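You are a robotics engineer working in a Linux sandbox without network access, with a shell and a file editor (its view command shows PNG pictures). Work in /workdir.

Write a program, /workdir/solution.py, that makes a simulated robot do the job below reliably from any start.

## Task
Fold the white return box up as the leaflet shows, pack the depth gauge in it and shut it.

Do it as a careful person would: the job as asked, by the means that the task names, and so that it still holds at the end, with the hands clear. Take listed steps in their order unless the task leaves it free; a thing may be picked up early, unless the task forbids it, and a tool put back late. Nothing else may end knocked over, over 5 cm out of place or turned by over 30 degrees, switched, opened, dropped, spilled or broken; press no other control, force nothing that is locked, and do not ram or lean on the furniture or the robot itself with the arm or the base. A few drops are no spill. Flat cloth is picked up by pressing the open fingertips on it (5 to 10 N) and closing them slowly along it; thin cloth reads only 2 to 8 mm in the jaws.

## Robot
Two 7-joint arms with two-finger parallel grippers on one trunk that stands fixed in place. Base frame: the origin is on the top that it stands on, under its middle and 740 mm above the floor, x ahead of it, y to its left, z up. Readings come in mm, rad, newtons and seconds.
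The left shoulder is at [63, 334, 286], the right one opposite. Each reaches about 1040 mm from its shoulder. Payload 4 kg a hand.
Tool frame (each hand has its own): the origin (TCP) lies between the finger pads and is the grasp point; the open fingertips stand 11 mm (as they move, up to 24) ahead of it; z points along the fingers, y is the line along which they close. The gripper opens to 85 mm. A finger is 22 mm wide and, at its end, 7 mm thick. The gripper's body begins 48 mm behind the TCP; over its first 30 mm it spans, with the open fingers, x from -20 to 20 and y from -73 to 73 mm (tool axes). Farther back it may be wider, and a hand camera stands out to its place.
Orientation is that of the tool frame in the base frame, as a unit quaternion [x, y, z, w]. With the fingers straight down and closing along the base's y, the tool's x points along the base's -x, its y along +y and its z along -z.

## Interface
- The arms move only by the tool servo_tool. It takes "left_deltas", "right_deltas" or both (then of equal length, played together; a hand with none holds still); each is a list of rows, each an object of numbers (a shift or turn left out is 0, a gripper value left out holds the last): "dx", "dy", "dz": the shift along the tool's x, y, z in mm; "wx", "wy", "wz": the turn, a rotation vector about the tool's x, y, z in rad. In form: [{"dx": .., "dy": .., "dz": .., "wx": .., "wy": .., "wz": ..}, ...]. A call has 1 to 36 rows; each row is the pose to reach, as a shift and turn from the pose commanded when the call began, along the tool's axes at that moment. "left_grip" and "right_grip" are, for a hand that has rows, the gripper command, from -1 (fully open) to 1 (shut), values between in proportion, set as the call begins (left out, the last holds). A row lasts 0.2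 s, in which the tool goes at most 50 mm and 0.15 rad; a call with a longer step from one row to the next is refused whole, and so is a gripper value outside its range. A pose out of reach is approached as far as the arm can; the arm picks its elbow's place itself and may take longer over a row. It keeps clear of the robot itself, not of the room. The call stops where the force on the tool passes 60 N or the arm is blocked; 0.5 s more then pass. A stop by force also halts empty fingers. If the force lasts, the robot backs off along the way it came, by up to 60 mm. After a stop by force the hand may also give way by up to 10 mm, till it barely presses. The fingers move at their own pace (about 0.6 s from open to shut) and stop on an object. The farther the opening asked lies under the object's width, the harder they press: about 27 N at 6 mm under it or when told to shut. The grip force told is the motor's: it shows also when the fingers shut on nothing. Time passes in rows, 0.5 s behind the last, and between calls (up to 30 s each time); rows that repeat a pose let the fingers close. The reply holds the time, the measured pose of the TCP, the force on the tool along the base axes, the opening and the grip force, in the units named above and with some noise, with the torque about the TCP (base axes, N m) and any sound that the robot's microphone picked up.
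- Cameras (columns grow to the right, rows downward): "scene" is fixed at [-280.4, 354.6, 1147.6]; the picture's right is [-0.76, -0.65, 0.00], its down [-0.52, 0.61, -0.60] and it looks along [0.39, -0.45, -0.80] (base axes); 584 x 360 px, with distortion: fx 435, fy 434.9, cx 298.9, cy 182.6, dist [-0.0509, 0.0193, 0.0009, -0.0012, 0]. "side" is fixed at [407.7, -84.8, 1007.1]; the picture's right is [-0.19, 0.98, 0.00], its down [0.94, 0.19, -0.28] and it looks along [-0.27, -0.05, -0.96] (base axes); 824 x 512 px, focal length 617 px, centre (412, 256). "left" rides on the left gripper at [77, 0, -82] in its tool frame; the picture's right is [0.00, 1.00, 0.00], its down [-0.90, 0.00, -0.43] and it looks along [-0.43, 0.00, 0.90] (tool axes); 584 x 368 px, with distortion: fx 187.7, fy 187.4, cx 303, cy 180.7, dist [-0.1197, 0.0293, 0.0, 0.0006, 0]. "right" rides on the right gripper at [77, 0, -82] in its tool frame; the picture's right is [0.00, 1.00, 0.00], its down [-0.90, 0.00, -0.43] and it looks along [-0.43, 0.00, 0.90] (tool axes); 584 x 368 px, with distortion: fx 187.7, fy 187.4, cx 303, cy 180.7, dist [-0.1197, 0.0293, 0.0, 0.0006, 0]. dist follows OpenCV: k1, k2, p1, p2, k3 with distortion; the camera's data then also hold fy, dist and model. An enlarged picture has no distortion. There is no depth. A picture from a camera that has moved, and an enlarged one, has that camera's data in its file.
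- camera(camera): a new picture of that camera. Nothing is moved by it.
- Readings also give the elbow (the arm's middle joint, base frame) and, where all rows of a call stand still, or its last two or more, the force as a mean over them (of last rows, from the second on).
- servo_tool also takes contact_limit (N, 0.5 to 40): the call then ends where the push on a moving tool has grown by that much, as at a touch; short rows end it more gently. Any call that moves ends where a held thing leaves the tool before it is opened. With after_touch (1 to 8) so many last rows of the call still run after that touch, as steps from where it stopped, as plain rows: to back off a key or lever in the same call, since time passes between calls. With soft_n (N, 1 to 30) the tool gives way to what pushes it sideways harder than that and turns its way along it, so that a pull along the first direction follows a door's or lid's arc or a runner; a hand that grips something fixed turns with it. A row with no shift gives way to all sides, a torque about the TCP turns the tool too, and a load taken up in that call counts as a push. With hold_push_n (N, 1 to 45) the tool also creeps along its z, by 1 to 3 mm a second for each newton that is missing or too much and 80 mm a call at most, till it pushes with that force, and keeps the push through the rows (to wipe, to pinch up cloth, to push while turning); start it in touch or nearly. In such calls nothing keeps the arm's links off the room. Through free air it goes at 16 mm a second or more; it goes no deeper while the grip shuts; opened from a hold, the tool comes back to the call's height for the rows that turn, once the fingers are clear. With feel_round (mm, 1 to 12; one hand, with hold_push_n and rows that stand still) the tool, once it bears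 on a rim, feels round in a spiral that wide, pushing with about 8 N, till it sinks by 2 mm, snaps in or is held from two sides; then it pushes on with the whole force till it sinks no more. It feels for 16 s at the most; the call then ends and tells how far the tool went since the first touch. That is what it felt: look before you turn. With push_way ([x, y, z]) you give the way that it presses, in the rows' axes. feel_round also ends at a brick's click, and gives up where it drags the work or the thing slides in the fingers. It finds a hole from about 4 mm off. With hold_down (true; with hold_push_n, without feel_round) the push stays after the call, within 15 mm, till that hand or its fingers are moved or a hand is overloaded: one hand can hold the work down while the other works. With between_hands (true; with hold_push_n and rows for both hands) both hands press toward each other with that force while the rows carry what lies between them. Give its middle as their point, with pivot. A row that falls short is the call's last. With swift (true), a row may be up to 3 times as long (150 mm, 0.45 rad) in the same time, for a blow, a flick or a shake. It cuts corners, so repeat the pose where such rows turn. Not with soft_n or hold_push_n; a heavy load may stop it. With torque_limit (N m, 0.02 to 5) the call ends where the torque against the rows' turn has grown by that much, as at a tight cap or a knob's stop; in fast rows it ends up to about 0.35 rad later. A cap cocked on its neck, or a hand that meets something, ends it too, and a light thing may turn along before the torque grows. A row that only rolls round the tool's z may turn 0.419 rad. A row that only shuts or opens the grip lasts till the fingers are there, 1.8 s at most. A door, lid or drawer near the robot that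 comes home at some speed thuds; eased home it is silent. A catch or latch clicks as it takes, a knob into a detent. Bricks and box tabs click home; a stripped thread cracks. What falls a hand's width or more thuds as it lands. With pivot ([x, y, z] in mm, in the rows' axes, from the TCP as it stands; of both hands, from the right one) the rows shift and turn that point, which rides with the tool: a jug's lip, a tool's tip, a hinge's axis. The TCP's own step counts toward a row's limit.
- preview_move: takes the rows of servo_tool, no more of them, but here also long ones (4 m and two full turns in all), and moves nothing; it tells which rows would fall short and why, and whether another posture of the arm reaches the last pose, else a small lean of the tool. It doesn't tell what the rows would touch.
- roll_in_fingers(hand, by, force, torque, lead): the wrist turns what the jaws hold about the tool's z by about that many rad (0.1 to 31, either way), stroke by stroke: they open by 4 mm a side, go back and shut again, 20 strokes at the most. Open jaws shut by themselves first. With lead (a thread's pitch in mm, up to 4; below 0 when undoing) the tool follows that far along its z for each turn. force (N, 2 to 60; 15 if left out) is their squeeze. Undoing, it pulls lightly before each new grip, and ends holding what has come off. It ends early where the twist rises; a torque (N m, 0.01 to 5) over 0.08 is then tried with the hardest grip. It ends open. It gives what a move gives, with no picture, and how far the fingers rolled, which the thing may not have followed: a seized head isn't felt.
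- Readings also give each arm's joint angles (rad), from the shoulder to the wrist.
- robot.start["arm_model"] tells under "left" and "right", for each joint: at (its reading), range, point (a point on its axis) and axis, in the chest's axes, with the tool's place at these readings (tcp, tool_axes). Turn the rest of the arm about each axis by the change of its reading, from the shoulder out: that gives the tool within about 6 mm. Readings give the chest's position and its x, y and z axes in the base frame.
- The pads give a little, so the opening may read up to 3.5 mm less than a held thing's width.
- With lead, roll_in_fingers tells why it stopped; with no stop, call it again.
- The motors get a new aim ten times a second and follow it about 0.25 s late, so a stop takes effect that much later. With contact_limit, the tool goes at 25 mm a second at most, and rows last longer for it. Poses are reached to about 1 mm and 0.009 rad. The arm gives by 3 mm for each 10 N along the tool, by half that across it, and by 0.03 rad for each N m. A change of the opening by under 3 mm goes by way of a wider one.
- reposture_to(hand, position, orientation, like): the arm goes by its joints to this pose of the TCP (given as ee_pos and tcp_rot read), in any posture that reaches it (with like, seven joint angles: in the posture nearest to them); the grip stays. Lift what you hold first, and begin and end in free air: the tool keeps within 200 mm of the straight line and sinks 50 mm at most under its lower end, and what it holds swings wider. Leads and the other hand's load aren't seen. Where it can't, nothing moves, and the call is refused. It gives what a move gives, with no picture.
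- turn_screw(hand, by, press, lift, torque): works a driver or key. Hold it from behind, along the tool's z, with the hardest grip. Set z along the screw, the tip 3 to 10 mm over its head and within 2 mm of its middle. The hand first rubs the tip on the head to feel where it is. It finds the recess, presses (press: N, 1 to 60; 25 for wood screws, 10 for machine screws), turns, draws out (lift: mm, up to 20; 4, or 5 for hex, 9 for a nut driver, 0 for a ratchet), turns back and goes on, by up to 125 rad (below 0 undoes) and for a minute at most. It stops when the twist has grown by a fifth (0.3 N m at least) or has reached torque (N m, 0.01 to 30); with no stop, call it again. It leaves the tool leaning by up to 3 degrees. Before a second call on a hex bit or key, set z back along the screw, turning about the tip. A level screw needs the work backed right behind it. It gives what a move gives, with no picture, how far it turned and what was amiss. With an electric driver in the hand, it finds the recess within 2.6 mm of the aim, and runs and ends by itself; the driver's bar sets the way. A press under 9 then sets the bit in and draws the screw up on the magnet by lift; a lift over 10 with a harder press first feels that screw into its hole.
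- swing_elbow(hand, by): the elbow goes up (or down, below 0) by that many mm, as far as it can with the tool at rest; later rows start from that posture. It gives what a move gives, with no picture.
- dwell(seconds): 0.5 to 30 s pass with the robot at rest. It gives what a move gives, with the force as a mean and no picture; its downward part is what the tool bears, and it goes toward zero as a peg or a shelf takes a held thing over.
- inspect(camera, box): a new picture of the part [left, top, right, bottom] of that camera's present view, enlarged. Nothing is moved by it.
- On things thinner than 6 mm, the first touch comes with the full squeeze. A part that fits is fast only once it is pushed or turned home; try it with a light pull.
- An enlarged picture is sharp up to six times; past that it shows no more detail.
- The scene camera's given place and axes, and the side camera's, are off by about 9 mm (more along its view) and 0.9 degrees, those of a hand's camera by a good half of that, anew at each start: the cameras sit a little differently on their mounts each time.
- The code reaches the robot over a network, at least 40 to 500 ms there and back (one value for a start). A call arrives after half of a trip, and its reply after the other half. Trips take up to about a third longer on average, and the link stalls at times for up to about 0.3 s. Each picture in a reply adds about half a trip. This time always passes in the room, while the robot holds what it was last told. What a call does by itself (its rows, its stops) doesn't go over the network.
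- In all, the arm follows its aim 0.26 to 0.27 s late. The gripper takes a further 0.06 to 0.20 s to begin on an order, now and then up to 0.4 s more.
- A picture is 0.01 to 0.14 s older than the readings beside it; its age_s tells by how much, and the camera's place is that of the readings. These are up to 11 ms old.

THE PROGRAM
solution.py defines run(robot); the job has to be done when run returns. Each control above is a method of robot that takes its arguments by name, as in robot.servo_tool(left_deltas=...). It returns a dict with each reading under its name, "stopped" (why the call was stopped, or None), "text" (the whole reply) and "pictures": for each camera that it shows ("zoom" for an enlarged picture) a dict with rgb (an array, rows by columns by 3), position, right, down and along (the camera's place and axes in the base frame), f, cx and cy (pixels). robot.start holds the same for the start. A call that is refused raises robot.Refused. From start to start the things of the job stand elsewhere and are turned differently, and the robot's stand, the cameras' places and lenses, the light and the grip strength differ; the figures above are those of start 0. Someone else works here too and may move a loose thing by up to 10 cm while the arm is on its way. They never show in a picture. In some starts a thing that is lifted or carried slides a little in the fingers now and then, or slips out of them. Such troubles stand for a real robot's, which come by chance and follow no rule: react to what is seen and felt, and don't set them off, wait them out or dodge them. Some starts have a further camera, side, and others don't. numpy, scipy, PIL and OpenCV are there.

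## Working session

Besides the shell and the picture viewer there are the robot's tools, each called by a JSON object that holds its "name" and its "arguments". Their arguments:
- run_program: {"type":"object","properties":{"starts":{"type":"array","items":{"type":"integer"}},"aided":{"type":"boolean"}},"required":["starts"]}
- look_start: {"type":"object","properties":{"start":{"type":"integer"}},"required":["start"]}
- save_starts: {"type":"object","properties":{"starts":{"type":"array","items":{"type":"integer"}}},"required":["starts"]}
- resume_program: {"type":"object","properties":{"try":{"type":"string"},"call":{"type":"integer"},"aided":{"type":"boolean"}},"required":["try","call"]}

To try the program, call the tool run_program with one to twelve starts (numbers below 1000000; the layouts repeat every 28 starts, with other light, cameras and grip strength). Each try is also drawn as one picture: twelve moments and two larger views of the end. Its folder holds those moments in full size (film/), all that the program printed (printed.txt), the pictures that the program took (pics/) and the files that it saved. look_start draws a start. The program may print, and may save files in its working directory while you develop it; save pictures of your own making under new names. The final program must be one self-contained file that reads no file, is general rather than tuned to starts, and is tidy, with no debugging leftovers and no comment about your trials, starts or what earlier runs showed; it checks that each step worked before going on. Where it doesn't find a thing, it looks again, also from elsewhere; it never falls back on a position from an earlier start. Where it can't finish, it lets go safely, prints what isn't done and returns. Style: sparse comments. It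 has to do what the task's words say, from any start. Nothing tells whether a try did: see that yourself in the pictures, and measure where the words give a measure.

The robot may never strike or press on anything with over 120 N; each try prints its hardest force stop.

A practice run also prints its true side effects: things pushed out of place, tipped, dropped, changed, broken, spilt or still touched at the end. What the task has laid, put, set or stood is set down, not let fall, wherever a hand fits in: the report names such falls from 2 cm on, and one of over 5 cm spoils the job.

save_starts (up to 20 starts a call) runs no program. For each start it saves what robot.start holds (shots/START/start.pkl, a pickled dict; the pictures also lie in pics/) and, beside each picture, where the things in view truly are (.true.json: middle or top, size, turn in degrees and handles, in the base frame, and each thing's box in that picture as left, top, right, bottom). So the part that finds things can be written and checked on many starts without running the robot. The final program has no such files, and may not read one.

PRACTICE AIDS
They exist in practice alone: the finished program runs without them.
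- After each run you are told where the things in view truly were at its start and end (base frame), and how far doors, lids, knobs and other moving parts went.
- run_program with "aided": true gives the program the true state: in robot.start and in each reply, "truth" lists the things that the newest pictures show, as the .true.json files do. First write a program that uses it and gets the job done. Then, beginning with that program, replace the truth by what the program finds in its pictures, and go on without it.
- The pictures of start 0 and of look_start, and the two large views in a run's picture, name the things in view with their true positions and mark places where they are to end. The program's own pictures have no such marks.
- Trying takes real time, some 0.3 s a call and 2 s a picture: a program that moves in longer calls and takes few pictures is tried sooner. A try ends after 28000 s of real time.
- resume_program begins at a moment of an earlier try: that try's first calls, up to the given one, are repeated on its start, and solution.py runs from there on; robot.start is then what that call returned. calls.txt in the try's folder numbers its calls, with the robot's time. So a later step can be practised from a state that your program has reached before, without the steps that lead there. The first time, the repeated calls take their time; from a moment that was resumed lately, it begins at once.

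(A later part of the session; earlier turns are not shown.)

```bash
cd /workdir; cat src/d_plan.py; cat src/f_job.py; cat src/z_debug.py
```

```text
# ---------------------------------------------------------------- planning

HOVER = 215


def walled(folds):
    return folds.get('front', 0) > 75


def handles(folds):
    """Where a hand takes the box to slide it: by the front wall once that stands, else by pressing on the floor."""
    if walled(folds):
        return [finger((x, -58, 14), heading) for x in (0, -35, 35) for heading in (0, 180)]
    return [tip_at((0, 0, CARD), tool(heading), (0, 0, finger_reach(85))) for heading in (0, 90, 180, 270)]


class Stance:
    """One way to do a step: poses in the box frame that the working and the holding hand must reach."""

    def __init__(self, work, hold, way=None):
        self.work, self.hold, self.way = work, hold, way


class Planner:
    """Chooses where the box lies for each step, how it gets there, and how the hands travel."""
    AMPLE = 30

    def __init__(self, arms, card, table):
        self.arms, self.card, self.table, self.tolls = arms, card, table, {}
        self.grid = np.stack(np.meshgrid(np.arange(80., 661, 20), np.arange(-560., 561, 20), np.arange(0., 360, 10),
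                                         indexing='ij'), -1)

    def room(self, h, pose):
        centres, radii = self.arms.balls(h, *pose)
        return np.minimum(self.arms.ease(h, *pose, centres, radii), (self.table.clearance(centres[..., :12, :]) - radii[:12]).min(-1))

    def box_room(self, places, folds):
        borne = place_points(places, vec((70, -50, 0), (-70, -50, 0), (50, 90, 0), (-50, 90, 0)))
        room = np.minimum(self.table.inside(borne).min(-1), self.AMPLE)
        live = room > -20
        points = place_points(places[live], self.card.outline(vec(0, 0, 0), folds))
        feet = norm(points[..., None, :2] - self.arms.feet).min(-1) - FOOT - 3
        feet = np.where(points[..., 2] > 2 * CARD, feet, np.maximum(feet + 15, 15 + feet / 10))
        room[live] = np.minimum(room[live], np.minimum(feet, self.table.clearance(points) - 5).min(-1))
        return room

    def step_room(self, places, step, least=-40):
        """The best margin that the step has at each place, and the index of the choice that gives it."""
        base = np.minimum(self.box_room(places, step.before), self.box_room(places, step.after))
        base = np.minimum(base, self.table.inside(place_points(places, step.borne)).min(-1))
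        best, choice = np.full(len(places), float(least)), np.zeros(len(places), int)
        for index, (h, stance) in enumerate(step.choices):
            room, g = base - 0.3 * index, OTHER[h]
            tests = [{g: p} for p in stance.hold] + [{h: p} for p in stance.work]
            tests += [{k: above(p[0], HOVER)} for k, p in ((h, stance.work), (g, stance.hold)) if p]
            tests += [{h: a, g: b} for a, b in zip(stance.work, stance.hold + stance.hold[-1:] * len(stance.work))]
            tests += [{h: above(stance.work[0], HOVER), g: above(b, z)} for b in stance.hold[:1] for z in (0, HOVER)]
            for test in tests:
                live = room > best
                poses = {k: place_pose(places[live], p) for k, p in test.items()}
                margin = self.arms.apart(poses, skip=8) if len(poses) == 2 else self.room(*poses.popitem())
                room[live] = np.minimum(room[live], margin)
            choice[room > best] = index
            best = np.maximum(best, room)
        return best, choice

    def toll(self, folds):
        """How awkward it is to slide the box through each place of the grid."""
        key = tuple(folds.get(n, 0) > 30 for n in ('right side', 'left front ear', 'flap', 'back')) + (walled(folds),)
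        if key not in self.tolls:
            room = self.box_room(self.grid, folds)
            places, reach = self.grid[room > -20], np.full(np.sum(room > -20), -60.)
            for h, handle in itertools.product(HANDS, handles(folds)):
                live = reach < 15
                ways = [self.room(h, place_pose(places[live], above(handle, z))) for z in (0, HOVER)]
                reach[live] = np.maximum(reach[live], np.minimum(*ways))
            room[room > -20] = np.minimum(room[room > -20], reach)
            self.tolls[key] = 1 + np.clip(15 - room, 0, None) / 2 + 4 * np.clip(-room, 0, 20)
        return self.tolls[key]

    def distances(self, place, folds):
        """What it costs to slide the box from the place to each place of the grid."""
        toll, offset = self.toll(folds), self.grid - place
        far = np.full(toll.shape, np.inf)
        far.flat[(norm(offset[..., :2]) + 2 * abs(wrap(offset[..., 2]))).argmin()] = 0
        for _ in range(70):
            far = np.minimum(far, ndimage.minimum_filter(far, 3, mode=('nearest', 'nearest', 'wrap')) + toll)
        return far, toll

    def goal(self, place, steps):
        """The grid's index of a place that suits the first step, and as many of the next as may be."""
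        far, toll = self.distances(place, steps[0].before)
        cells = np.random.default_rng(0).permutation(np.flatnonzero(toll < 8))
        for count in (4000, 30000):
            cells_tried = cells[:count]
            places = self.grid.reshape(-1, 3)[cells_tried]
            room = self.step_room(places, steps[0], -15)[0]
            if np.sum(room > 18) >= 10:
                break
        worth = 3 * np.minimum(room, 18) + 0.3 * room - 0.5 * far.flat[cells_tried]
        for step in steps[1:]:
            live = room > 8
            room[live] = np.minimum(room[live], self.step_room(places[live], step, 8)[0])
            worth += 8 * np.clip((room - 8) / 12, 0, 1)
        return np.unravel_index(cells_tried[worth.argmax()], far.shape)

    def course(self, place, folds, goal):
        far, course = self.distances(place, folds)[0], [goal]
        while True:
            near = [(i, j, k % far.shape[2]) for i, j, k in np.array(course[0]) + list(itertools.product((0, -1, 1), repeat=3))
                    if 0 <= i < far.shape[0] and 0 <= j < far.shape[1]]
            at = min(near, key=lambda n: far[n])
            if not 0 < far[at] < far[course[0]]:
                return np.array([self.grid[n] for n in course])
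            course.insert(0, at)

    def hop(self, place, folds, course):
        """The longest straight slide along the course that one hand can make: hand, handle, places."""
        options = []
        for k, goal in enumerate(course):
            change = vec(*(goal - place)[:2], wrap(goal[2] - place[2]))
            line = place + np.linspace(0, 1, 16)[:, None] * change
            if k and (norm(change[:2]) > 230 or abs(change[2]) > 130):
                break
            loss = min(self.box_room(np.r_[[place], course[:k + 1]], folds).min(), 10) - self.box_room(line, folds).min()
            for h, handle in itertools.product(HANDS, handles(folds)):
                ends = place_pose(line[[0, -1]], above(handle, HOVER))
                room = min(self.room(h, place_pose(line, handle)).min(), self.room(h, ends).min() + 5)
                options.append((k + 2 * min(room, 5) + min(room, 40) / 50 - 2 * max(0, loss - 4), h, handle, line))
        return max(options, key=lambda o: o[0])[1:]

    def aside(self, h, others):
        """A pose for the hand, clear of the other hand's poses."""
        S, options = self.arms.shoulder[h], []
        for r, a, z in itertools.product((320, 420), range(-105, 106, 15), (HOVER + 30, 360)):
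            pose = vec(*(S[:2] + r * vec(*cs(a))), z), tool(a)
            room = min(2 * self.room(h, pose), self.arms.apart({h: (pose[0][None], pose[1][None]), OTHER[h]: others}).min(), 70)
            options.append((room - 0.03 * norm(pose[0] - self.arms.aim[h][0]), pose))
        return max(options, key=lambda o: o[0])[1]

    def routes(self, goals, then, alone):
        """Moves that bring the hands to their goals; then holds poses that one of them takes afterwards."""
        def route(h, start, goal, height):
            start = above(start, height)
            arcs = [[start, *self.arms.swing(h, start, above(goal, height), 14, bulge), goal] for bulge in (0, 60, -60, 120)]
            return max(arcs, key=lambda arc: min(self.room(h, stacked(arc[2:-2])).min(), 10))

        plans = [[goals]] + [[{h: goals[h]}, {g: goals[g]}] for h, g in itertools.permutations(goals, 2)]
        for h, g in ((h, OTHER[h]) for h in goals if not alone):
            swept = stacked(route(h, self.arms.aim[h], goals[h], HOVER) + then.get(h, []))
            plans.append([{g: self.aside(g, swept)}, {h: goals[h]}] + [{g: goals[g]} for _ in {g} & set(goals)])
        options = []
        for plan, height in itertools.product(plans, (HOVER, 280, 345)):
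            now, legs, room = dict(self.arms.aim), [], 25
            for leg in plan:
                legs.append({h: route(h, now[h], goal, height) for h, goal in leg.items()})
                poses = {h: stacked(legs[-1].get(h, [now[h]])) for h in HANDS}
                room = min(room, self.arms.apart(poses).min(), *(self.room(h, poses[h]).min() + 10 for h in leg))
                now.update(leg)
            for h, later in then.items():
                room = min(room, self.arms.apart({h: stacked(later), OTHER[h]: stacked([now[OTHER[h]]])}).min())
            options.append((room - len(plan) - height / 100, legs))
        return max(options, key=lambda o: o[0])[1]


# ---------------------------------------------------------------- the job

GRASP_Z = 22


class Job:
    def __init__(self, robot):
        self.robot, self.arms = robot, Arms(robot)
        self.eyes = Eyes(self.arms)
        self.card = self.eyes.card
        self.place = self.gauge = self.planner = None
        self.folds, self.packed, self.calibrated = {}, False, False

    # ---- moving in the box frame

    def at(self, pose):
        return place_pose(self.place, pose)

    def local(self, h):
        B, (p, R) = rot_z(self.place[2]).T, self.arms.aim[h]
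        return B @ (p - vec(*self.place[:2], 0)), B @ R

    def angle(self, hinges):
        return sum(self.folds.get(name, 0) for name in hinges)

    def push(self, h):
        return rot_z(self.place[2]).T @ self.arms.force(h)

    def sunk(self, h, pose):
        return self.local(h)[0] - pose[0]

    def go(self, h, poses, opening=None, **options):
        self.arms.move({h: [self.at(p) for p in poses]}, grip=None if opening is None else {h: opening}, **options)

    def lower(self, h, pose):
        """Come down on the pose from above, slowly at the end."""
        start, near = self.local(h), raised(pose, 30)
        self.go(h, [above(pose, max(start[0][2], near[0][2])), near])
        self.go(h, [pose], step=8, hold=2)
        self.arms.settle(h)

    def press(self, h, pose, force):
        self.lower(h, raised(pose, 9))
        self.go(h, [raised(pose, -6)], step=4, hold=2)
        push = self.push(h)
        if push[2] < 2:
            raise Setback('the hand found nothing to press on')
        self.go(h, [(raised(pose, -6)[0] + 0.35 * (push - vec(0, 0, force)), pose[1])], step=4, hold=2)

    def travel(self, goals, grip=None, then=None, alone=False):
        self.arms.opening.update(grip or {})
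        for leg in self.planner.routes(goals, then or {}, alone):
            self.arms.move(leg, hold=2)
            self.arms.settle(*leg)

    def rise(self):
        """Low hands go up together, so that they cannot hook on each other."""
        for _ in range(3):
            low = {h: pose for h, pose in self.arms.aim.items() if pose[0][2] < HOVER - 30}
            if not low:
                return
            lift = HOVER - min(p[2] for p, _ in low.values())
            try:
                self.arms.move({h: [raised(pose, lift)] for h, pose in low.items()}, step=30, hold=2)
                self.arms.settle(*low)
            except Setback:
                pass

    # ---- looking

    def survey(self):
        """Raise the hands, then find the table, the blank and the gauge."""
        arms, outward = self.arms, {'left': 1, 'right': -1}
        for z, reach in ((315, 900), (380, 480)):
            ups = {}
            for h, (p, R) in arms.aim.items():
                S = arms.shoulder[h]
                ups[h] = [(vec(*(S + (p - S) * min(1, reach / norm((p - S)[:2])))[:2], max(z, p[2])), R)]
            try:
                arms.move(ups)
            except Setback:
                pass
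        for h in sorted(HANDS, key=lambda h: -outward[h] * arms.aim[h][0][1]):
            arms.straighten(h, (vec(410, 220 * outward[h], 390), tool(0)))
        views = []
        for x, heading in ((410, 0), (290, -90), (350, 70), (330, -40)):
            arms.move({h: arms.swing(h, arms.aim[h], (vec(x, 220 * k, 390), tool(heading * k)), 8) for h, k in outward.items()}, hold=2)
            arms.settle(*HANDS)
            views += [self.eyes.look(h) for h in HANDS]
            if len(views) < 4:
                continue
            everything = views + [self.eyes.look('scene')]
            place, score = self.eyes.search(views, vec(350, 0, 0), {}, 450, range(0, 360, 5), cell=6)
            self.gauge, likeness = find_gauge(everything, (300, 0), 760, 4, range(0, 360, 12))
            if score > 0.3 and likeness > 0.65:
                self.place = self.eyes.refine(views, place, {}, learn=True).place
                covered = np.r_[self.card.shadow(self.place, {}), ground(self.gauge, (48, 48), 8).reshape(-1, 3)]
                self.planner = Planner(arms, self.card, Table(everything, covered, arms.feet))
                return
        raise GiveUp('the blank and the gauge were not both found')

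    def viewpoints(self, h, target, z=HOVER):
        """Poses above the target with room for the hand, in the order of their roll."""
        out = bearing(target[:2] - self.arms.shoulder[h][:2])
        poses = [(vec(*target[:2], z), tool(out + roll)) for roll in range(-140, 141, 20)]
        return [p for p in poses if self.planner.room(h, p) > 5]

    def calibrate(self):
        """Views of the flat blank with the wrists rolled far round tell how the cameras sit on the hands."""
        views = []
        for h in HANDS:
            poses = self.viewpoints(h, self.at((vec(0, 30, 0), np.eye(3)))[0])
            for k in sorted({0, len(poses) // 2, len(poses) - 1}) if poses else ():
                self.travel({h: poses[k]}, {h: 85})
                views.append(self.eyes.look(h))
        if self.eyes.bare(views, self.place, self.folds) < 0.06:
            self.place = self.eyes.refine(views, self.place, self.folds, learn=True).place
            self.calibrated = True

    def look(self, hinges=None, near=False):
        """Find the box again from where the hands are, and measure the given groups of hinges."""
        views = [self.eyes.look(h) for h in HANDS]
        for retry in range(4):
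            if self.eyes_on(views, hinges or {}, near, wide=retry > 0):
                break
            if near:
                raise Setback('the box is not where it was')
            h = sorted(HANDS, key=lambda h: norm(self.arms.shoulder[h][:2] - self.place[:2]))[retry % 2]
< truncated lines 296-304 >
....75:
                self.gauge = gauge

    def eyes_on(self, views, hinges, near, wide):
        place, folds = self.place, dict(self.folds)
        if not near:
            found = self.eyes.search(views, place, folds, 250 if wide else 130, range(-180, 180, 4) if wide else range(-42, 43, 3))[0]
            if self.eyes.bare(views, found, folds) < self.eyes.bare(views, place, folds) - 0.01:
                place = found
        for group, usual in hinges.items():
            folds.update(self.eyes.scan(views, place, folds, group, usual))
        fit = self.eyes.refine(views, place, folds, {name: 5 for name, angle in folds.items() if angle > 5})
        if fit.count < 40 or self.eyes.bare(views, fit.place, fit.folds) > 0.05:
            return False
        self.place, self.folds = fit.place, fit.folds
        return True

    # ---- the gauge

    def gauge_near(self, points, gap):
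        return not self.packed and norm(points[..., :2] - self.gauge[:2]).min() < 53 + gap

    def carry_plan(self, endings):
        """The hand, its grasp and its way with the gauge to the best of the endings."""
        rim, options = self.card.outline(self.place, self.folds), []
        for h, flip, lift in itertools.product(HANDS, (0, 180), (12, 46)):
            grasp = vec(*self.gauge[:2], GRASP_Z), tool(self.gauge[2] + flip)
            start, tall = raised(grasp, lift), np.r_[rim[rim[:, 2] > lift - 3], [(9e3, 0, 0)]]
            base = min(self.planner.room(h, grasp), self.planner.room(h, raised(grasp, 100)), 25)
            for rank, ending in enumerate(endings):
                way = [start] + self.arms.swing(h, start, raised(ending[0], start[0][2] - ending[0][0][2]), 14)
                poses = stacked(way)
                centres, radii = self.arms.balls(h, *poses)
                room = min(base, self.planner.room(h, stacked(way + ending)).min(),
                           norm(poses[0][3:, None, :2] - tall[:, :2]).min() - 60,
                           (norm(centres[3:, 1:7, None] - rim) - radii[1:7, None]).min(),
                           self.planner.table.inside(poses[0]).min() + 10,
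                           norm(poses[0][3:, None, :2] - self.arms.feet).min() - FOOT - 60)
                length = norm(np.diff(poses[0], axis=0)).sum() + 60 * norm(rot_log(start[1].T @ ending[0][1]))
                options.append((room - lift / 4 - length / 100 - rank / 10, h, grasp, way + ending))
        return max(options, key=lambda o: o[0])[1:]

    def carry_gauge(self, endings):
        arms = self.arms
        h, grasp, way = self.carry_plan(endings)
        self.travel({h: above(grasp, HOVER)}, {h: 80}, then={h: [grasp] + way})
        for z, half in ((HOVER, 200), (110, 80)):
            arms.move({h: [above(grasp, z)]}, hold=2)
            arms.settle(h)
            view, before = self.eyes.look(h), self.gauge
            rough, likeness = find_gauge([view], before, half, 3, range(0, 360, 10))
            if likeness < 0.6:
                self.seek_gauge()
                raise Setback('the gauge was not where it had been')
            self.gauge = find_gauge([view], rough, 76, 1, rough[2] + np.arange(-8, 9, 2))[0]
            turn = wrap(self.gauge[2] - before[2])
            if norm(self.gauge[:2] - before[:2]) > 30 or abs(turn) > 20:
                raise Setback('the gauge has been moved')
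            grasp = vec(*self.gauge[:2], GRASP_Z), rot_z(turn) @ grasp[1]
        arms.move({h: [raised(grasp, 35), grasp]}, step=8, hold=1)
        try:
            arms.move({h: [grasp]}, grip={h: 42}, hold=4)
            self.holding(h)
            arms.move({h: [raised(grasp, way[0][0][2] - GRASP_Z)]}, step=10)
            for part in (way[1:8], way[8:15], way[15:-1]):
                if part:
                    arms.move({h: part}, step=25, turn=.1, hold=1)
                    self.holding(h)
            arms.move({h: way[-1:]}, step=6, hold=2)
        finally:
            self.set_down(h)
        self.gauge = vec(*way[-1][0][:2], self.gauge[2] + bearing(way[-1][1][:, 0]) - bearing(grasp[1][:, 0]))

    def holding(self, h):
        if abs(self.arms.gap(h) - GAUGE[1]) > 6:
            raise Setback('the gauge is not in the fingers')

    def set_down(self, h):
        """Open the hand, having lowered what it still holds until that touches."""
        arms = self.arms
        p, R = arms.aim[h]
        if abs(arms.gap(h) - GAUGE[1]) < 6 and p[2] > GRASP_Z + 5:
            try:
                arms.move({h: [(vec(*p[:2], GRASP_Z), R)]}, step=4, contact_limit=5)
            except Setback:
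                pass
        self.gauge = vec(*p[:2], self.gauge[2])
        arms.move({h: [arms.aim[h]]}, grip={h: 66}, hold=3)
        self.rise()

    def seek_gauge(self):
        for h, shift in itertools.product(HANDS, (0, 1, 2)):
            poses = self.viewpoints(h, self.gauge + (self.place - self.gauge) * shift / 2, 300)
            if poses:
                self.travel({h: poses[len(poses) * (shift + 1) // 4]}, {h: 85})
                gauge, likeness = find_gauge([self.eyes.look(h)], self.gauge, 500, 4, range(0, 360, 12))
                if likeness > 0.65:
                    self.gauge = gauge
                    return
        raise GiveUp('the gauge was lost from sight')

    def park_gauge(self, places):
        """Set the gauge down well away from where the box is to go."""
        spots = ground((250, 0), (350, 700), 50, GRASP_Z + 0.5).reshape(-1, 3)
        table = self.planner.table
        room = np.min([norm(spots[:, None, :2] - places[:, :2]).min(1) - 330, table.inside(spots) - 50, table.clearance(spots) - 110,
                       norm(spots[:, None, :2] - self.arms.feet).min(1) - FOOT - 110], 0)
        reach = np.max([self.planner.room(h, (spots, np.array([tool(a) for a in bearing(spots - S)])))
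                        for h, S in self.arms.shoulder.items()], 0)
        worth = np.minimum(np.minimum(room, 3 * reach), 60) - norm(spots[:, :2] - self.gauge[:2]) / 12
        ends = [(spot, tool(a)) for spot in spots[np.argsort(-worth)[:40:4]] for a in (-90, 0, 90)]
        self.carry_gauge([[raised(end, 12), end] for end in ends])
        self.look()

    # ---- the box

    def slide(self, course):
        """Move the box one straight stretch along the course."""
        h, handle, line = self.planner.hop(self.place, self.folds, course)
        opening = 36 if walled(self.folds) else 85
        before, change = self.place, line[-1] - line[0]
        self.travel({h: above(self.at(handle), HOVER)}, {h: opening}, then={h: [place_pose(p, handle) for p in line]})
        self.look()
        if norm(self.place - before) > 20 or self.gauge_near(place_points(line, self.card.outline(vec(0, 0, 0), self.folds)), 0):
            return
        try:
            if walled(self.folds):
                self.lower(h, handle)
                self.go(h, [handle], 0, hold=3)
            else:
                self.press(h, handle, 11)
            held, line = self.local(h), self.place + np.linspace(0, 1, 16)[:, None] * change
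            self.arms.move({h: [place_pose(p, held) for p in line[1:]]}, step=16, turn=.1, hold=2)
            self.place = line[-1]
        finally:
            self.arms.move({h: [self.arms.aim[h]]}, grip={h: opening}, hold=2)
            self.rise()
        self.look()

    def arrange(self, steps):
        """Get the box to where both hands can do the first step, with the gauge out of the way."""
        step, goal, hops = steps[0], None, 0
        for _ in range(16):
            room, choice = self.planner.step_room(self.place[None], step)
            h, stance = step.choices[choice[0]]
            there = goal is not None and norm(wrap(self.planner.grid[goal] - self.place) * (1, 1, 3)) < 8
            stay = room[0] > (12 if hops else 4) or there or hops > 3 and room[0] > 0
            if stay:
                course = self.place[None]
            else:
                goal = goal or self.planner.goal(self.place, steps)
                course = np.r_[[self.place], self.planner.course(self.place, self.folds, goal)]
            needed = np.r_[self.card.outline(vec(0, 0, 0), self.folds), [p for p, _ in stance.work + stance.hold]]
            if not (stay and isinstance(step, Pack)) and self.gauge_near(place_points(course, needed), 25):
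                self.park_gauge(course)
            elif not stay:
                self.slide(course[1:])
                hops += 1
            elif not self.calibrated and not any(self.folds.values()):
                self.calibrate()
                self.look()
            else:
                return h, stance
        raise Setback('the box could not be brought to a good place')

    def attempt(self, steps):
        step = steps[0]
        h, stance = self.arrange(steps)
        g = OTHER[h]
        if stance.hold:
            before = self.place
            self.travel({h: above(self.at(stance.work[0]), HOVER), g: above(self.at(stance.hold[0]), HOVER)}, {h: step.opening, g: 0})
            self.look()
            if norm(self.place - before) > 12:
                raise Setback('the box has been moved')
            self.press(g, stance.hold[0], step.force)
            self.look(near=True)
        step.act(self, h, stance.way)
        self.rise()

    def do(self, steps):
        step = steps[0]
        for _ in range(5):
            try:
                self.attempt(steps)
            except Setback as why:
                print(f'{step.name}: {why}')
                self.let_go()
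            if isinstance(step, Pack):
                self.look()
                inside = rot_z(self.place[2]).T @ vec(*(self.gauge - self.place)[:2], 0)
                self.packed = abs(inside[0]) < 35 and abs(inside[1]) < 30
            else:
                self.look({group: usual for group, (usual, _) in step.leaves.items()})
            if step.done(self):
                return
        raise GiveUp(f'{step.name} did not work')

    def let_go(self):
        for h in HANDS:
            if 2 < self.arms.gap(h) < 30:
                self.arms.move({h: [self.arms.aim[h]]}, grip={h: 36}, hold=3)
        self.rise()


def run(robot):
    job, steps = Job(robot), leaflet()
    try:
        job.survey()
        while steps:
            job.do(steps)
            steps.pop(0)
        print('The box is folded, packed and shut.')
    except (GiveUp, Setback, robot.Refused) as why:
        job.let_go()
        print(f'Stopped: {why}. Not done: {", ".join(step.name for step in steps)}.')


# ---- development only
import time, pickle, traceback
np.set_printoptions(precision=1, suppress=True, linewidth=220)
NAMES = {'front wall': 'front', 'wall top': 'top', 'inner wall': 'inner', 'back wall': 'back', 'lid flap': 'flap', 'left lid wing': 'left wing', 'right lid wing': 'right wing'}
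TRUTH, LOG, COUNT, MOVES, CALL0 = {}, [], [0], [], 0
short = lambda n: ''.join(w[0] for w in n.split()) if ' ' in n else n[:3]
def _wrap(cls, name):
    def deco(f):
        old = getattr(cls, name); setattr(cls, name, lambda self, *a, **k: f(old, self, *a, **k))
    return deco
@_wrap(Arms, 'note')
def _(old, self, r):
    t = r.get('truth')
    for x in (t['things'] if isinstance(t, dict) else t or []):
        n = x['name'].replace('white return box', '').strip(); TRUTH[NAMES.get(n, n)] = dict(x, t=self.state['time'])
    MOVES.append(dict({k: v for k, v in r.items() if k not in ('pictures', 'truth', 'text')}, by=[f.name for f in traceback.extract_stack()[:-1] if f.name not in ('_', '<lambda>', 'move', 'go')][-4:]))
    if r.get('heard'): print('   heard', r['heard'])
    if r.get('stopped'): print('   stopped', r['stopped'][:110], [self.force(h) for h in HANDS])
    if 'out of reach' in r.get('text', ''): print('   REACH', [l[:260] for l in r['text'].split('\n') if 'out of reach' in l])
    return old(self, r)
@_wrap(Eyes, 'look')
def _(old, self, h):
    v = old(self, h); COUNT[0] += 1; v.index = COUNT[0]; return v
def true_state():
    if '' not in TRUTH: return None, {}
    return vec(*TRUTH['']['centre'][:2], TRUTH['']['yaw']), {k: v['now'] for k, v in TRUTH.items() if 'now' in v}
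@_wrap(Job, 'eyes_on')
def _(old, self, views, hinges, near, wide):
    before = self.place.copy(), dict(self.folds); t = time.process_time()
    ok = old(self, views, hinges, near, wide); tp, tf = true_state()
    LOG.append(dict(views=[(v.index, v.hand) for v in views], before=before, hinges=hinges, near=near, wide=wide, ok=ok, place=self.place, folds=dict(self.folds), truth=(tp, tf), gauge=TRUTH.get('depth gauge'),
                    mount=dict(self.eyes.mount), certainty=self.eyes.certainty, brown=dict(self.eyes.brown), time=self.arms.state['time'], poses={h: self.arms.pose(h) for h in HANDS}, gaps={h: self.arms.gap(h) for h in HANDS}))
    pickle.dump(LOG, open('log.pkl', 'wb')); pickle.dump(MOVES, open('moves.pkl', 'wb'))
    if tp is None:
        if hinges or not ok: print('   look', len(LOG) - 1, ok, self.place, {short(n): round(self.folds.get(n, 0)) for g in hinges for n in g})
        return ok
    e = wrap(self.place - tp); bad = {short(n): (round(self.folds.get(n, 0)), round(a)) for n, a in tf.items() if abs(self.folds.get(n, 0) - a) > 10 or any(n in g for g in hinges)}
    if hinges or not ok or abs(e).max() > 1.6 or bad: print('   look', len(LOG) - 1, 'near' if near else '', '' if ok else 'FAILED', 'err', e, str(bad).replace("'", ''), 'tilt %d' % TRUTH['']['tilt'] if TRUTH['']['tilt'] else '')
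    if CHEAT:
        self.folds.update({n: a for n, a in tf.items() if abs(self.folds.get(n, 0) - a) > 6})
        if abs(e).max() > 2.5: self.place = tp
        return True
    return ok
@_wrap(Job, 'arrange')
def _(old, self, steps):
    h, st = old(self, steps); r, k = self.planner.step_room(self.place[None], steps[0])
    print('%s t=%.0f at %s %s%d room %.0f' % (steps[0].name.upper(), self.arms.state['time'], self.place.round(), h[0], k[0], r[0])); return h, st
@_wrap(Job, 'slide')
def _(old, self, course):
    a = self.place; old(self, course); print('  slide', a.round(), '->', self.place.round(), 'goal', course[-1])
@_wrap(Job, 'carry_gauge')
def _(old, self, e):
    a = self.gauge; old(self, e); print('  gauge', a.round(), '->', self.gauge.round())
@_wrap(Job, 'calibrate')
def _(old, self):
    old(self); print('  calibrated', self.calibrated, self.eyes.mount['left'], self.eyes.mount['right'])
@_wrap(Job, 'do')
def _(old, self, steps):
    pickle.dump(dict(LOG[-1] if LOG else {}, table=self.planner.table.__dict__, gauge_place=self.gauge, call=CALL0 + len(MOVES), place=self.place, folds=self.folds, start={k: self.robot.start[k] for k in ('arm_model', 'chest position')}), open('state_%02d.pkl' % (len(leaflet()) - len(steps)), 'wb'))
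    old(self, steps)
_run = run
def run(robot):
    t = time.time()
    try: _run(robot)
    except Exception: print(traceback.format_exc()[-900:])
    pickle.dump(MOVES, open('moves.pkl', 'wb'))
    print('real %.0f cpu %.0f' % (time.time() - t, time.process_time()))
CHEAT = True
```

```bash
cd /workdir; cat src/e_steps.py
```

```text
# ---------------------------------------------------------------- the steps

class Step:
    """leaves: {hinges: (usual, least)} angles that each group of hinges adds up to afterwards."""
    force = 32
    opening = 0

    def __init__(self, name, leaves, stances, borne=()):
        self.name, self.leaves = name, leaves
        self.choices = list(itertools.product(HANDS, stances))
        self.borne = vec(*[(x, y, 0) for x, y in ((0, 0), *borne)])

    def follow(self, folds):
        self.before = folds
        self.after = {**folds, **{n: usual / len(group) for group, (usual, _) in self.leaves.items() for n in group}}
        return self.after

    def done(self, job):
        return all(job.angle(group) >= least for group, (_, least) in self.leaves.items())


def holds(point, heading, lean, sway=15):
    """Poses that press on the point, leaning away toward heading."""
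    c, s = cs(heading)
    return [[finger(point, heading, (lean * c - k * s, lean * s + k * c))] for k in (0, sway, -sway)]


class Fold(Step):
    """A closed finger prises a panel up by its free edge and bends it past upright, as card springs back."""

    def __init__(self, name, hinges, rest, hinge, heading, length, bend, holders, borne=(), gap=6):
        self.hinges, self.hinge, self.heading = hinges, vec(*hinge), heading
        self.length, self.bend, self.start = length, bend, length + gap
        work = [self.pose(self.start, 0), self.bent(bend)]
        super().__init__(name, {hinges: rest}, [Stance(work, hold) for hold in holders], borne)

    def pose(self, out, z):
        return finger((*(self.hinge + vec(*cs(self.heading)) * (out + 11)), z), self.heading)

    def bent(self, angle):
        (c, s), L, lap = cs(angle), self.length, 0.19 * self.length
        if angle <= 90:
            return self.pose(L * c - 5 * min(1, 2 - angle / 45), 0.5 + L * s - lap)
        return self.pose((L - lap) * c + 1.5 * s - 1.5, 0.5 + (L - lap) * s - 1.5 * c)

    def prise(self, job, h):
        """Push against the edge and rise, so that friction takes the edge along."""
        L = self.length
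        push = lambda: job.push(h)[:2] @ cs(self.heading)
        for preload in (16, 19, 22):
            out = L - 5
            job.go(h, [self.pose(self.start, -.3), self.pose(out, -.3)], step=3, hold=2)
            for _ in range(3):
                if push() < preload - 2:
                    out -= (preload - push()) * 0.5
                    job.go(h, [self.pose(out, -.3)], step=3, hold=2)
            job.go(h, [self.pose(out - L * (1 - cs(t)[0]), L * cs(t)[1]) for t in range(0, 29, 4)], hold=3)
            lifted = push() > 4
            job.go(h, [self.pose(self.start, L * cs(28)[1] - 3), self.pose(self.start, .5)], step=8)
            if lifted:
                return
        raise Setback('the edge did not come up')

    def act(self, job, h, way):
        job.lower(h, self.pose(self.start, 6))
        if job.angle(self.hinges) < 15:
            self.prise(job, h)
        arc = [self.bent(t) for t in np.linspace(11, self.bend, self.bend // 7)]
        job.go(h, [self.pose(self.start, .5), self.pose(self.length + 1, .5)] + arc, step=5, hold=6)
        job.go(h, arc[:5:-2] + [self.pose(self.start, self.length / 2)], step=10)


class Ears(Step):
    """A finger sweeps both ears of one side round, well past square."""

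    def __init__(self, sx):
        self.sx, self.ears = sx, {sy: (f'{SIDES[sx]} {end} ear',) for sy, end in ((-1, 'front'), (1, 'back'))}
        work = [self.pose(sy, turn) for turn in (-50, 40, 110) for sy in self.ears]
        super().__init__(f'{SIDES[sx]} ears', {ear: (83, 68) for ear in self.ears.values()},
                         [Stance(work, hold) for hold in holds((-45 * sx, 0, CARD), 90 + 90 * sx, 20)])

    def pose(self, sy, turn, z=7, off=14.3):
        c, s = cs(turn)
        return finger((self.sx * (82 - 32 * s + off * c), sy * (EAR_Y + 32 * c + off * s), z), 90 - 90 * self.sx)

    def act(self, job, h, way):
        for sy, ear in self.ears.items():
            if job.angle(ear) < self.leaves[ear][1]:
                job.lower(h, self.pose(sy, -50, off=17))
                job.go(h, [self.pose(sy, t) for t in np.linspace(-40, 152, 14)], hold=8)
                job.go(h, [self.pose(sy, t) for t in np.linspace(137, 55, 6)] + [self.pose(sy, 55, 60)])


class RollIn(Step):
    """The outer finger stands the front wall up; the inner one rolls the top over and pinches the tabs home."""
    opening = 85

    def __init__(self, holders):
        super().__init__('inner wall', {('front',): (89, 80), ('top', 'inner'): (179, 150)}, [
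            Stance([self.pose(way, -100, 25, 85, 30), self.pose(way, -63, 36, 60, 35), self.low(way, 11, 18)], hold, way)
            for way in (0, 180) for hold in holders])

    def pose(self, heading, y, z, opening, lean):
        c, s = cs(lean)
        return tip_at((0, y + c * opening / 2, z + s * opening / 2), tool(heading, (0, -lean)), (0, 0, finger_reach(opening)))

    def low(self, heading, z, opening):
        """Leaning inward, a pinch lifts the tabs over the floor instead of wedging them into it."""
        return self.pose(heading, -63 - 0.14 * (41 - z), z, opening, -8)

    def act(self, job, h, way):
        pose = lambda *where: self.pose(way, *where)
        job.lower(h, pose(-100, 25, 85, 30))
        job.go(h, [pose(-85, 28, 85, 30), pose(-63, 36, 85, 30), pose(-63, 36, 85, 35)], step=6, hold=2)
        for opening in (68, 51, 34):
            job.go(h, [pose(-63, 36, opening, 35)], opening, hold=1)
        job.go(h, [pose(-63, 36, 34, 15), pose(-63, 34, 34, 0), self.low(way, 31, 34)], step=3, turn=.06, hold=2)
        job.go(h, [self.low(way, 10, 31)], 31, step=3, hold=2)
        job.go(h, [self.low(way, 11, 18)], 0, hold=6)
        job.go(h, [pose(-74, 14, 60, -4)], 60, hold=3)
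        job.go(h, [pose(-74, 50, 60, 0), pose(-100, 80, 60, 10)], step=12)


def lid_point(x, along, inside, back, lid):
    """A point that rides on the lid: so far along it from its hinge, and so far to its inner side."""
    (c, s), (cb, sb) = cs(back + lid), cs(back)
    return vec(x, HALF_Y + BACK * cb + along * c - inside * s, CARD / 2 + BACK * sb + along * s + inside * c)


def behind_lid(x, angle, opening=0, gap=0):
    """The fingers behind the lid's far edge, where that stands at the angle above the back wall's hinge."""
    (c, s), far = cs(angle), FLAP_Y - HALF_Y + CARD / 2
    return tip_at((x, HALF_Y + far * c + gap, far * s - 23.5), tool(90), (-11, 0, finger_reach(opening)))


def lid_rise(job):
    edge = lid_point(0, FLAP_Y - LID_Y, 0, job.angle(['back']), job.angle(['lid']))
    return bearing(edge[1:] - (HALF_Y, 0))


class LiftLid(Step):
    """The lid is lifted by a wing, which bends the back wall's hinge."""
    force = 25
    opening = 40

    def __init__(self):
        super().__init__('lid off the table', {('back',): (26, 15)}, [
            Stance([self.pose(sx, 0), self.pose(sx, 60)], hold, sx) for sx in SIDES for hold in holds((0, -15, CARD), -90, 20)],
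            [(0, 130)])

    def pose(self, sx, angle):
        c, s = cs(angle)
        return finger((sx * 78, HALF_Y + 88.5 * c - 10.5 * s, 1.5 + 88.5 * s + 10.5 * c), 90, (0, 35 - angle))

    def act(self, job, h, sx):
        job.lower(h, self.pose(sx, 0))
        job.go(h, [self.pose(sx, 0)], 0, hold=3)
        job.go(h, [self.pose(sx, t) for t in range(5, 61, 5)], hold=8)
        job.go(h, [self.pose(sx, t) for t in range(55, 29, -5)], hold=1)
        job.go(h, [self.pose(sx, 30)], 40, hold=2)


class RaiseBack(Step):
    """A finger pushes the lid from behind till the back wall stands and the lid tips forward."""
    force = 13

    def __init__(self):
        work = [behind_lid(0, 25, gap=15), behind_lid(0, 60), self.pose(35)]
        super().__init__('back wall', {('back',): (47, 36), ('lid',): (15, -10)},
                         [Stance(work, hold) for hold in holds((0, -66, 41), -90, 33, 20)])

    def pose(self, lid):
        return tip_at(lid_point(0, 84, -1.5, 90, lid), tool(90), (-11, 0, 24))

    def act(self, job, h, way):
        rise = lid_rise(job)
        job.lower(h, behind_lid(0, rise, gap=15))
        job.go(h, [behind_lid(0, t) for t in np.linspace(rise, 90, 16)], step=10)
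        job.go(h, [self.pose(t) for t in (10, 20, 30, 35)], step=6, hold=6)
        job.go(h, [self.pose(10), behind_lid(0, 80), behind_lid(0, 65), behind_lid(0, 50, gap=10)], step=12)


class Pack(Step):
    """The gauge is carried low to the box, over the wall, and set down on its floor."""

    def __init__(self):
        super().__init__('depth gauge', {}, [Stance([(vec(0, -5, 25.5), tool(way))], [], way) for way in (0, 180)])

    def done(self, job):
        return job.packed

    def act(self, job, h, way):
        job.carry_gauge([[job.at((vec(*p), tool(heading))) for p in ((*via, 68), (0, -5, 68), (0, -5, 25.5))]
                         for heading in (0, 180) for via in ((0, -125), (155, -20), (-155, -20))])


class Shut(Step):
    """One wing slides in along the holding finger; the pushing hand tucks the other; then the flap is tucked."""
    force = 13
    opening = 85

    def __init__(self):
        stances = []
        for sx, tuck in itertools.product(SIDES, holds((0, -58, 50), -90, 33, 20)):
            work = [behind_lid(40 * sx, 55, 85, 10), self.block(sx, 86, 34, 27, 102), self.block(sx, 88, 58, 27, 76),
                    self.block(sx, 91, 80, -3, 88), self.block(sx, 91, 95, -3, 88)]
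            hold = [self.horn(sx, 38), self.horn(sx, 19), self.horn(sx, 19), tuck[0], self.tuck(tuck[0], 37, 3)]
            stances.append(Stance(work, hold, (sx, tuck[0])))
        super().__init__('lid shut', {('back',): (90, 82), ('lid',): (91, 86)}, stances)

    def horn(self, sx, lean):
        return tip_at((-82 * sx, 22, 40.5), tool(90 + 90 * sx, (-sx * lean, 0)), (-1, 0, 24))

    def tuck(self, pose, out, up):
        return pose[0] + vec(0, -out, up), pose[1]

    def block(self, sx, back, lid, depth, x):
        """Open fingers, one on the lid's back and one that deep beside its edge at x."""
        low = lid_point(sx * x, 80, depth - 1.5, back, lid)
        high = lid_point(sx * (x - np.sqrt(85 ** 2 - depth ** 2)), 80, -1.5, back, lid)
        y = unit(low - high) * sx
        z = unit(y * y[2] - vec(0, 0, 1))
        return tip_at((low + high) / 2, np.stack([np.cross(y, z), y, z], 1), (-11, 0, finger_reach(85)))

    def act(self, job, h, way):
        (sx, tuck), g = way, OTHER[h]
        block = lambda *where: self.block(sx, *where)
        rise = lid_rise(job)
        job.lower(h, behind_lid(40 * sx, rise - 3, 85, 10))
        job.go(h, [behind_lid(40 * sx, t, 85) for t in np.linspace(rise, 90, 8)], step=10)
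        job.go(h, [block(83, 30, 0, 100)], step=6, hold=2)
        sunk = job.sunk(g, self.horn(sx, 38))
        horn = lambda lean: (self.horn(sx, lean)[0] + sunk, self.horn(sx, lean)[1])
        job.go(g, [horn(lean) for lean in (33, 28, 23, 19)], turn=.05, hold=2)
        job.go(h, [block(86, 34, 0, 102), block(86, 34, 27, 102)], step=5, hold=1)
        job.go(h, [block(86, 34, 27, 76)], step=3, hold=2)
        for lids in ((40, 46), (52, 58)):
            job.go(h, [block(88, t, 27, 76) for t in lids], step=4, hold=2)
            if job.push(h)[2] > 12:
                raise Setback('a wing stands on the wall')
        job.go(h, [block(88, 58, 27, 88), block(88, 58, -3, 88), block(88, 64, -3, 88)], step=4, hold=1)
        out = raised(self.horn(sx, 19), 5)
        job.go(g, [out, (out[0] + vec(-40 * sx, 0, 15), out[1])], step=5, hold=1)
        job.go(h, [block(88, 70, -3, 88)], step=4, hold=1)

        job.travel({g: job.at(self.tuck(tuck, 60, 70))}, alone=True)
        job.folds.update({'back': 90, 'lid': 64, 'left wing': 86, 'right wing': 86})
        job.look(near=True)
        back, lid, held = job.angle(['back']), job.angle(['lid']), job.local(h)
        lid_at = lambda t: (held[0] + lid_point(0, 76, 0, back, t) - lid_point(0, 76, 0, back, lid), held[1])
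        job.go(h, [lid_at(69)], step=3, hold=1)
        job.lower(g, self.tuck(tuck, 37, 0))
        job.go(g, [tuck], step=4, hold=2)
        job.go(h, [lid_at(73), lid_at(77)], step=3, hold=2)
        if job.push(h)[2] > 14:
            raise Setback('the flap stands on the wall')
        job.go(g, [self.tuck(tuck, 37, 3)], step=5)
        job.go(h, [lid_at(83), lid_at(90), lid_at(95)], step=3, hold=10)
        job.go(h, [raised(lid_at(90), 10)], step=3)


def leaflet():
    """The steps in their order; the top, wings and flap are creased while they still lie flat."""
    front_holds = holds((0, 42, CARD), 90, 20)
    steps = [Fold(f'{side} side', (f'{side} side',), (88, 76), (sx * HALF_X, 0), 90 - 90 * sx, WALL, 157,
                  holds((-45 * sx, 0, CARD), 90 + 90 * sx, 20)) for sx, side in SIDES.items()]
    steps += [Ears(1), Ears(-1),
              Fold('crease of the top', ('top', 'inner'), (82, 62), (0, -TOP_Y), -90, INNER_END - TOP_Y, 148, front_holds,
                   [(-40, -100), (40, -100)]),
              Fold('front wall', ('front',), (50, 38), (0, -HALF_Y), -90, WALL + 1.5, 90, front_holds, gap=22),
              RollIn(holds((0, 42, CARD), 90, 28))]
    steps += [Fold(f'crease of the {side} wing', (f'{side} wing',), (63, 54), (sx * WING_X, 150), 90 - 90 * sx, WING, 120,
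                   holds((-42 * sx, 150, CARD), 90 + 90 * sx, 15), [(-60, 190), (60, 190), (-60, 110), (60, 110)])
              for sx, side in SIDES.items()]
    steps += [Fold('crease of the flap', ('flap',), (70, 58), (0, FLAP_Y), 90, 31, 130, holds((0, 128, CARD), -90, 20),
                   [(-40, 205), (40, 205)]),
              LiftLid(), RaiseBack(), Pack(), Shut()]
    folds = {}
    for step in steps:
        folds = step.follow(folds)
    return steps
```

```bash
cd /workdir; sed -n 120,145p src/f_job.py; cat mk.sh; cat mkres.py; cat ev.py; cat mock.py; cat e1.py; ls runs | tail -20; ls dev
```

```text
            self.calibrated = True

    def look(self, hinges=None, near=False):
        """Find the box again from where the hands are, and measure the given groups of hinges."""
        views = [self.eyes.look(h) for h in HANDS]
        for retry in range(4):
            if self.eyes_on(views, hinges or {}, near, wide=retry > 0):
                break
            if near:
                raise Setback('the box is not where it was')
            h = sorted(HANDS, key=lambda h: norm(self.arms.shoulder[h][:2] - self.place[:2]))[retry % 2]
            poses = self.viewpoints(h, self.place, 300)
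            if poses:
                self.travel({h: poses[len(poses) * (retry + 1) // 5]})
            views = [self.eyes.look(h) for h in HANDS]
        else:
            raise GiveUp('the box was lost from sight')
        if not self.packed and not near:
            gauge, likeness = find_gauge(views, self.gauge, 180, 3, range(0, 360, 10))
            if likeness > 0.75:
                self.gauge = gauge

    def eyes_on(self, views, hinges, near, wide):
        place, folds = self.place, dict(self.folds)
        if not near:
            found = self.eyes.search(views, place, folds, 250 if wide else 130, range(-180, 180, 4) if wide else range(-42, 43, 3))[0]
cd /workdir; cat src/[a-f]_*.py src/z_debug.py > solution.py; echo "CHEAT = ${1:-False}" >> solution.py; python3 -c "import solution"; date
"""python3 mkres.py RUN STEP [extra.py] [CHEAT]: solution.py that goes on from the start of that step; prints the call to resume from."""
import sys, pickle, zlib, base64, glob, os, numpy as np
sys.path.insert(0, '/workdir'); import cam
run, k = sys.argv[1], int(sys.argv[2]); extra = sys.argv[3] if len(sys.argv) > 3 and sys.argv[3] != '-' else None
st = pickle.load(open(f'runs/{run}/state_{k:02d}.pkl', 'rb'))
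n = int(run.split('start')[1].split('_')[0]) % 28
if 'start' not in st: s0 = cam.load(n); st['start'] = {key: s0[key] for key in ('arm_model', 'chest position')}
calls = [l.split() for l in open(f'runs/{run}/calls.txt') if l[0].isdigit()]
call = st.get('call') or int([c for c in calls if c[-1] == 'camera'][st['views'][-1][0] - 1][0])
if 'gauge_place' not in st: g = st['gauge']; st['gauge_place'] = np.array([*g['centre'][:2], g['yaw']])
st['table'] = {a: b.astype('f2') if getattr(b, 'size', 0) > 1000 else b for a, b in st['table'].items()}
def plain(x):
    if isinstance(x, np.ndarray): return ('nd', x.tolist())
    if isinstance(x, dict): return {a: plain(b) for a, b in x.items()}
    if isinstance(x, np.generic): return x.item()
    return x
keep = {a: plain(st[a]) for a in ('start', 'table', 'place', 'folds', 'mount', 'certainty', 'brown', 'gauge_place', 'gaps')}
src = ''.join(open(f).read() for f in sorted(glob.glob('src/[a-f]_*.py')) + ['src/z_debug.py'])
src += f'''
CHEAT = {sys.argv[4] if len(sys.argv) > 4 else False}
import zlib, base64
def _un(x):
    if isinstance(x, tuple) and x[0] == 'nd': return np.array(x[1])
    return {{a: _un(b) for a, b in x.items()}} if isinstance(x, dict) else x
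ST = _un(pickle.loads(zlib.decompress(base64.b64decode({base64.b64encode(zlib.compress(pickle.dumps(keep)))!r}))))
FIRST, LAST, CALL0 = {k}, 14, {call}
def _survey(self):
    e = self.eyes; e.mount, e.certainty, e.brown = ST['mount'], ST['certainty'], ST['brown']
    t = Table.__new__(Table); t.__dict__.update(ST['table']); self.planner = Planner(self.arms, self.card, t)
    self.place, self.folds, self.gauge, self.calibrated, self.packed = ST['place'], ST['folds'], ST['gauge_place'], True, FIRST > 12
    self.arms.opening = {{h: 0 if g < 3 else g for h, g in ST['gaps'].items()}}
    self.look()
Job.survey = _survey
_do = Job.do
def _do2(self, steps):
    if FIRST <= 14 - len(steps) < LAST: _do(self, steps)
Job.do = _do2
_run2 = run
def run(robot):
    robot.start.update({{a: b for a, b in ST['start'].items() if a not in robot.start}})
    _run2(robot)
'''
if extra: src += open(extra).read()
open('solution.py', 'w').write(src); print('resume', run, 'call', call)
exec(open('/workdir/dv.py').read())
import pickle
short = lambda n: ''.join(w[0] for w in n.split()) if ' ' in n else n[:3]
class Run:
    def __init__(s, run):
        s.run = run; s.log = pickle.load(open(f'/workdir/runs/{run}/log.pkl', 'rb'))
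        s.files = [f for f in sorted(glob.glob(f'/workdir/runs/{run}/pics/*.png')) if '/000_' not in f]
    def get(s, i):
        L = s.log[i]; E = Eyes(None); E.mount, E.certainty, E.brown = L['mount'], L['certainty'], L['brown']
        return L, E, [View(loadpic(s.files[k - 1]), h, E) for k, h in L['views']]
"""Kinematic mock: no physics; looks return what the step should have left. Catches Python errors and shows plans."""
exec(open('/workdir/dv.py').read())
import traceback
class R:
    class Refused(Exception): pass
    def __init__(s, n):
        s.start = cam.load(n); s.st = dict(s.start); s.t = 0; s.pics = [p for p in runpics(f'048_start{n}')]; s.calls = 0; s.k = 0
        s.hand = [p for p in s.pics if p['name'] in HANDS and '/000_' not in p['file']]
    def rep(s): s.calls += 1; return dict(s.st, stopped=None, text='', time=s.t)
    def servo_tool(s, **a):
        for h in HANDS:
            if h + '_deltas' in a:
                D = a[h + '_deltas']; assert 1 <= len(D) <= 36; prev = np.zeros(6)
                for d in D:
                    v = vec(*d.values()); assert norm(v[:3] - prev[:3]) <= 50 and norm(rot_log(rot(prev[3:]).T @ rot(v[3:]))) <= .15; prev = v
                Rm = Rotation.from_quat(s.st[h + '_tcp_rot']).as_matrix()
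                s.st[h + '_ee_pos'] = vec(*s.st[h + '_ee_pos']) + Rm @ v[:3]; s.st[h + '_tcp_rot'] = Rotation.from_matrix(Rm @ rot(v[3:])).as_quat()
                o = 42.5 * (1 - a[h + '_grip']); s.st[h + '_opening'] = 52 if abs(o - 42) < .1 else o
                x = Rm[:, 0]; s.st[h + '_mean force'] = vec(*x[:2] * 20, 8)
        s.t += .2 * len(D) + .7; return s.rep()
    def reposture_to(s, hand, position, orientation, like):
        s.st[hand + '_ee_pos'], s.st[hand + '_tcp_rot'] = position, orientation; return s.rep()
    def dwell(s, seconds): return s.rep()
    def camera(s, camera):
        p = [p for p in s.pics if p['name'] == 'scene'][0] if camera == 'scene' else s.hand[s.k % 4]; s.k += camera != 'scene'
        return dict(s.rep(), pictures={camera: p})
def fake_look(self, hinges=None, near=False):
    self.nlook = getattr(self, 'nlook', 0) + 2
    if self.nlook == 2: self.eyes_on([self.eyes.look(h) for h in HANDS], {('left side',): 88}, False, False); self.folds = {}
    for g, u in (hinges or {}).items(): self.folds.update({n: u / len(g) for n in g})
Job.look = fake_look
def wrapm(name, f):
    old = getattr(Job, name); setattr(Job, name, lambda self, *a, **k: f(old, self, *a, **k))
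def _s(old, self):
    global find_gauge
    find_gauge = FG; old(self); find_gauge = lambda views, c, *a: (self.gauge.copy(), 1.0)
FG = find_gauge
wrapm('survey', _s)
def _c(old, self): self.eyes.bare = lambda *a: 0; self.eyes.refine = lambda v, p, f, *a, **k: Fit(p, f, 1, 100, 0); old(self)
wrapm('calibrate', _c)
def _sl(old, self, c): old(self, c); OUT.append('>%s' % self.place.round().astype(int).tolist())
wrapm('slide', _sl)
def _g(old, self, e): old(self, e); OUT.append('G%s' % self.gauge.round().astype(int).tolist())
wrapm('carry_gauge', _g)
def _a(old, self, st):
    r = old(self, st); OUT.append('%d%s' % (14 - len(st), r[0][0])); return r
wrapm('arrange', _a)
_m = Arms.move
def mv(self, paths, **k):
    r = _m(self, paths, **k)
    P = getattr(JOB[0], 'planner', None)
    if P:
        for h, p in paths.items():
            m = P.room(h, stacked(p)).min()
            if m < -8:
                q = p[int(P.room(h, stacked(p)).argmin())]; c, rr = self.balls(h, *q); sp = norm(c[8] - self.shoulder[h])
                why = 'tbl' if self.ease(h, *q, c, rr) > m + .1 else 'near' if abs(sp - 245 - m) < .1 else 'far' if abs(715 - sp - m) < .1 else 'roll' if abs(1.5 * (172 - abs(self.roll(h, *q))) - m) < .1 else 'foot/bend'
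                w = '(%s %s %d %s)' % (h[0], why, m // 10 * 10, traceback.extract_stack()[-2].name)
                if w not in OUT[-4:]: OUT.append(w)
        m = self.apart(self.aim, skip=8)
        w = '(apart %d)' % (m // 10 * 10)
        if m < -5 and w not in OUT[-4:]: OUT.append(w)
    return r
Arms.move = mv
JOB = [None]; _i = Job.__init__
def ini(self, r): _i(self, r); JOB[0] = self
Job.__init__ = ini
for n in map(int, sys.argv[1:]):
    OUT = []; r = R(n); t = time.time(); run(r)
    print(n, ' '.join(OUT).replace(', ', ','), '| sim %.0f calls %d pics %d cpu %.0f' % (r.t, r.calls, JOB[0].nlook, time.time() - t))
exec(open('/workdir/ev.py').read())
for run in sys.argv[1:]:
    r = Run(run); print(run)
    for i, L in enumerate(r.log):
        if not L['near'] and L['ok']: continue
        L, E, V = r.get(i); tp, tf = L['truth']; place, folds = L['before']
        fit = E.refine(V, place, folds, {n: 5 for n, a in folds.items() if a > 5})
        print(i, 'near' if L['near'] else '    ', L['ok'], 'n', fit.count, 'share %.2f' % fit.share, 'bare %.3f' % E.bare(V, fit.place, fit.folds), ['%.3f' % E.bare([v], fit.place, fit.folds) for v in V], 'true bare %.3f' % E.bare(V, tp, {**folds, **tf}), wrap(fit.place - tp).round(1), fit.spread[:3].round(2))
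048_start24
048_start6
048_start7
048_start8
049_start27
050_start2
050_start20
050_start24
051_start2
051_start20
051_start24
053_start2
054_start2
054_start20
054_start24
055_start20
056_start20
057_start20
058_start20
059_start20
d1.py
d2.py
e1.py
e10.py
e11.py
e12.py
e13.py
e14.py
e15.py
e16.py
e17.py
e18.py
e19.py
e2.py
e20.py
e21.py
e22.py
e23.py
e24.py
e25.py
e3.py
e4.py
e5.py
e6.py
e7.py
e8.py
e9.py
lib0.py
probe_hh.py
x_roll.py
```

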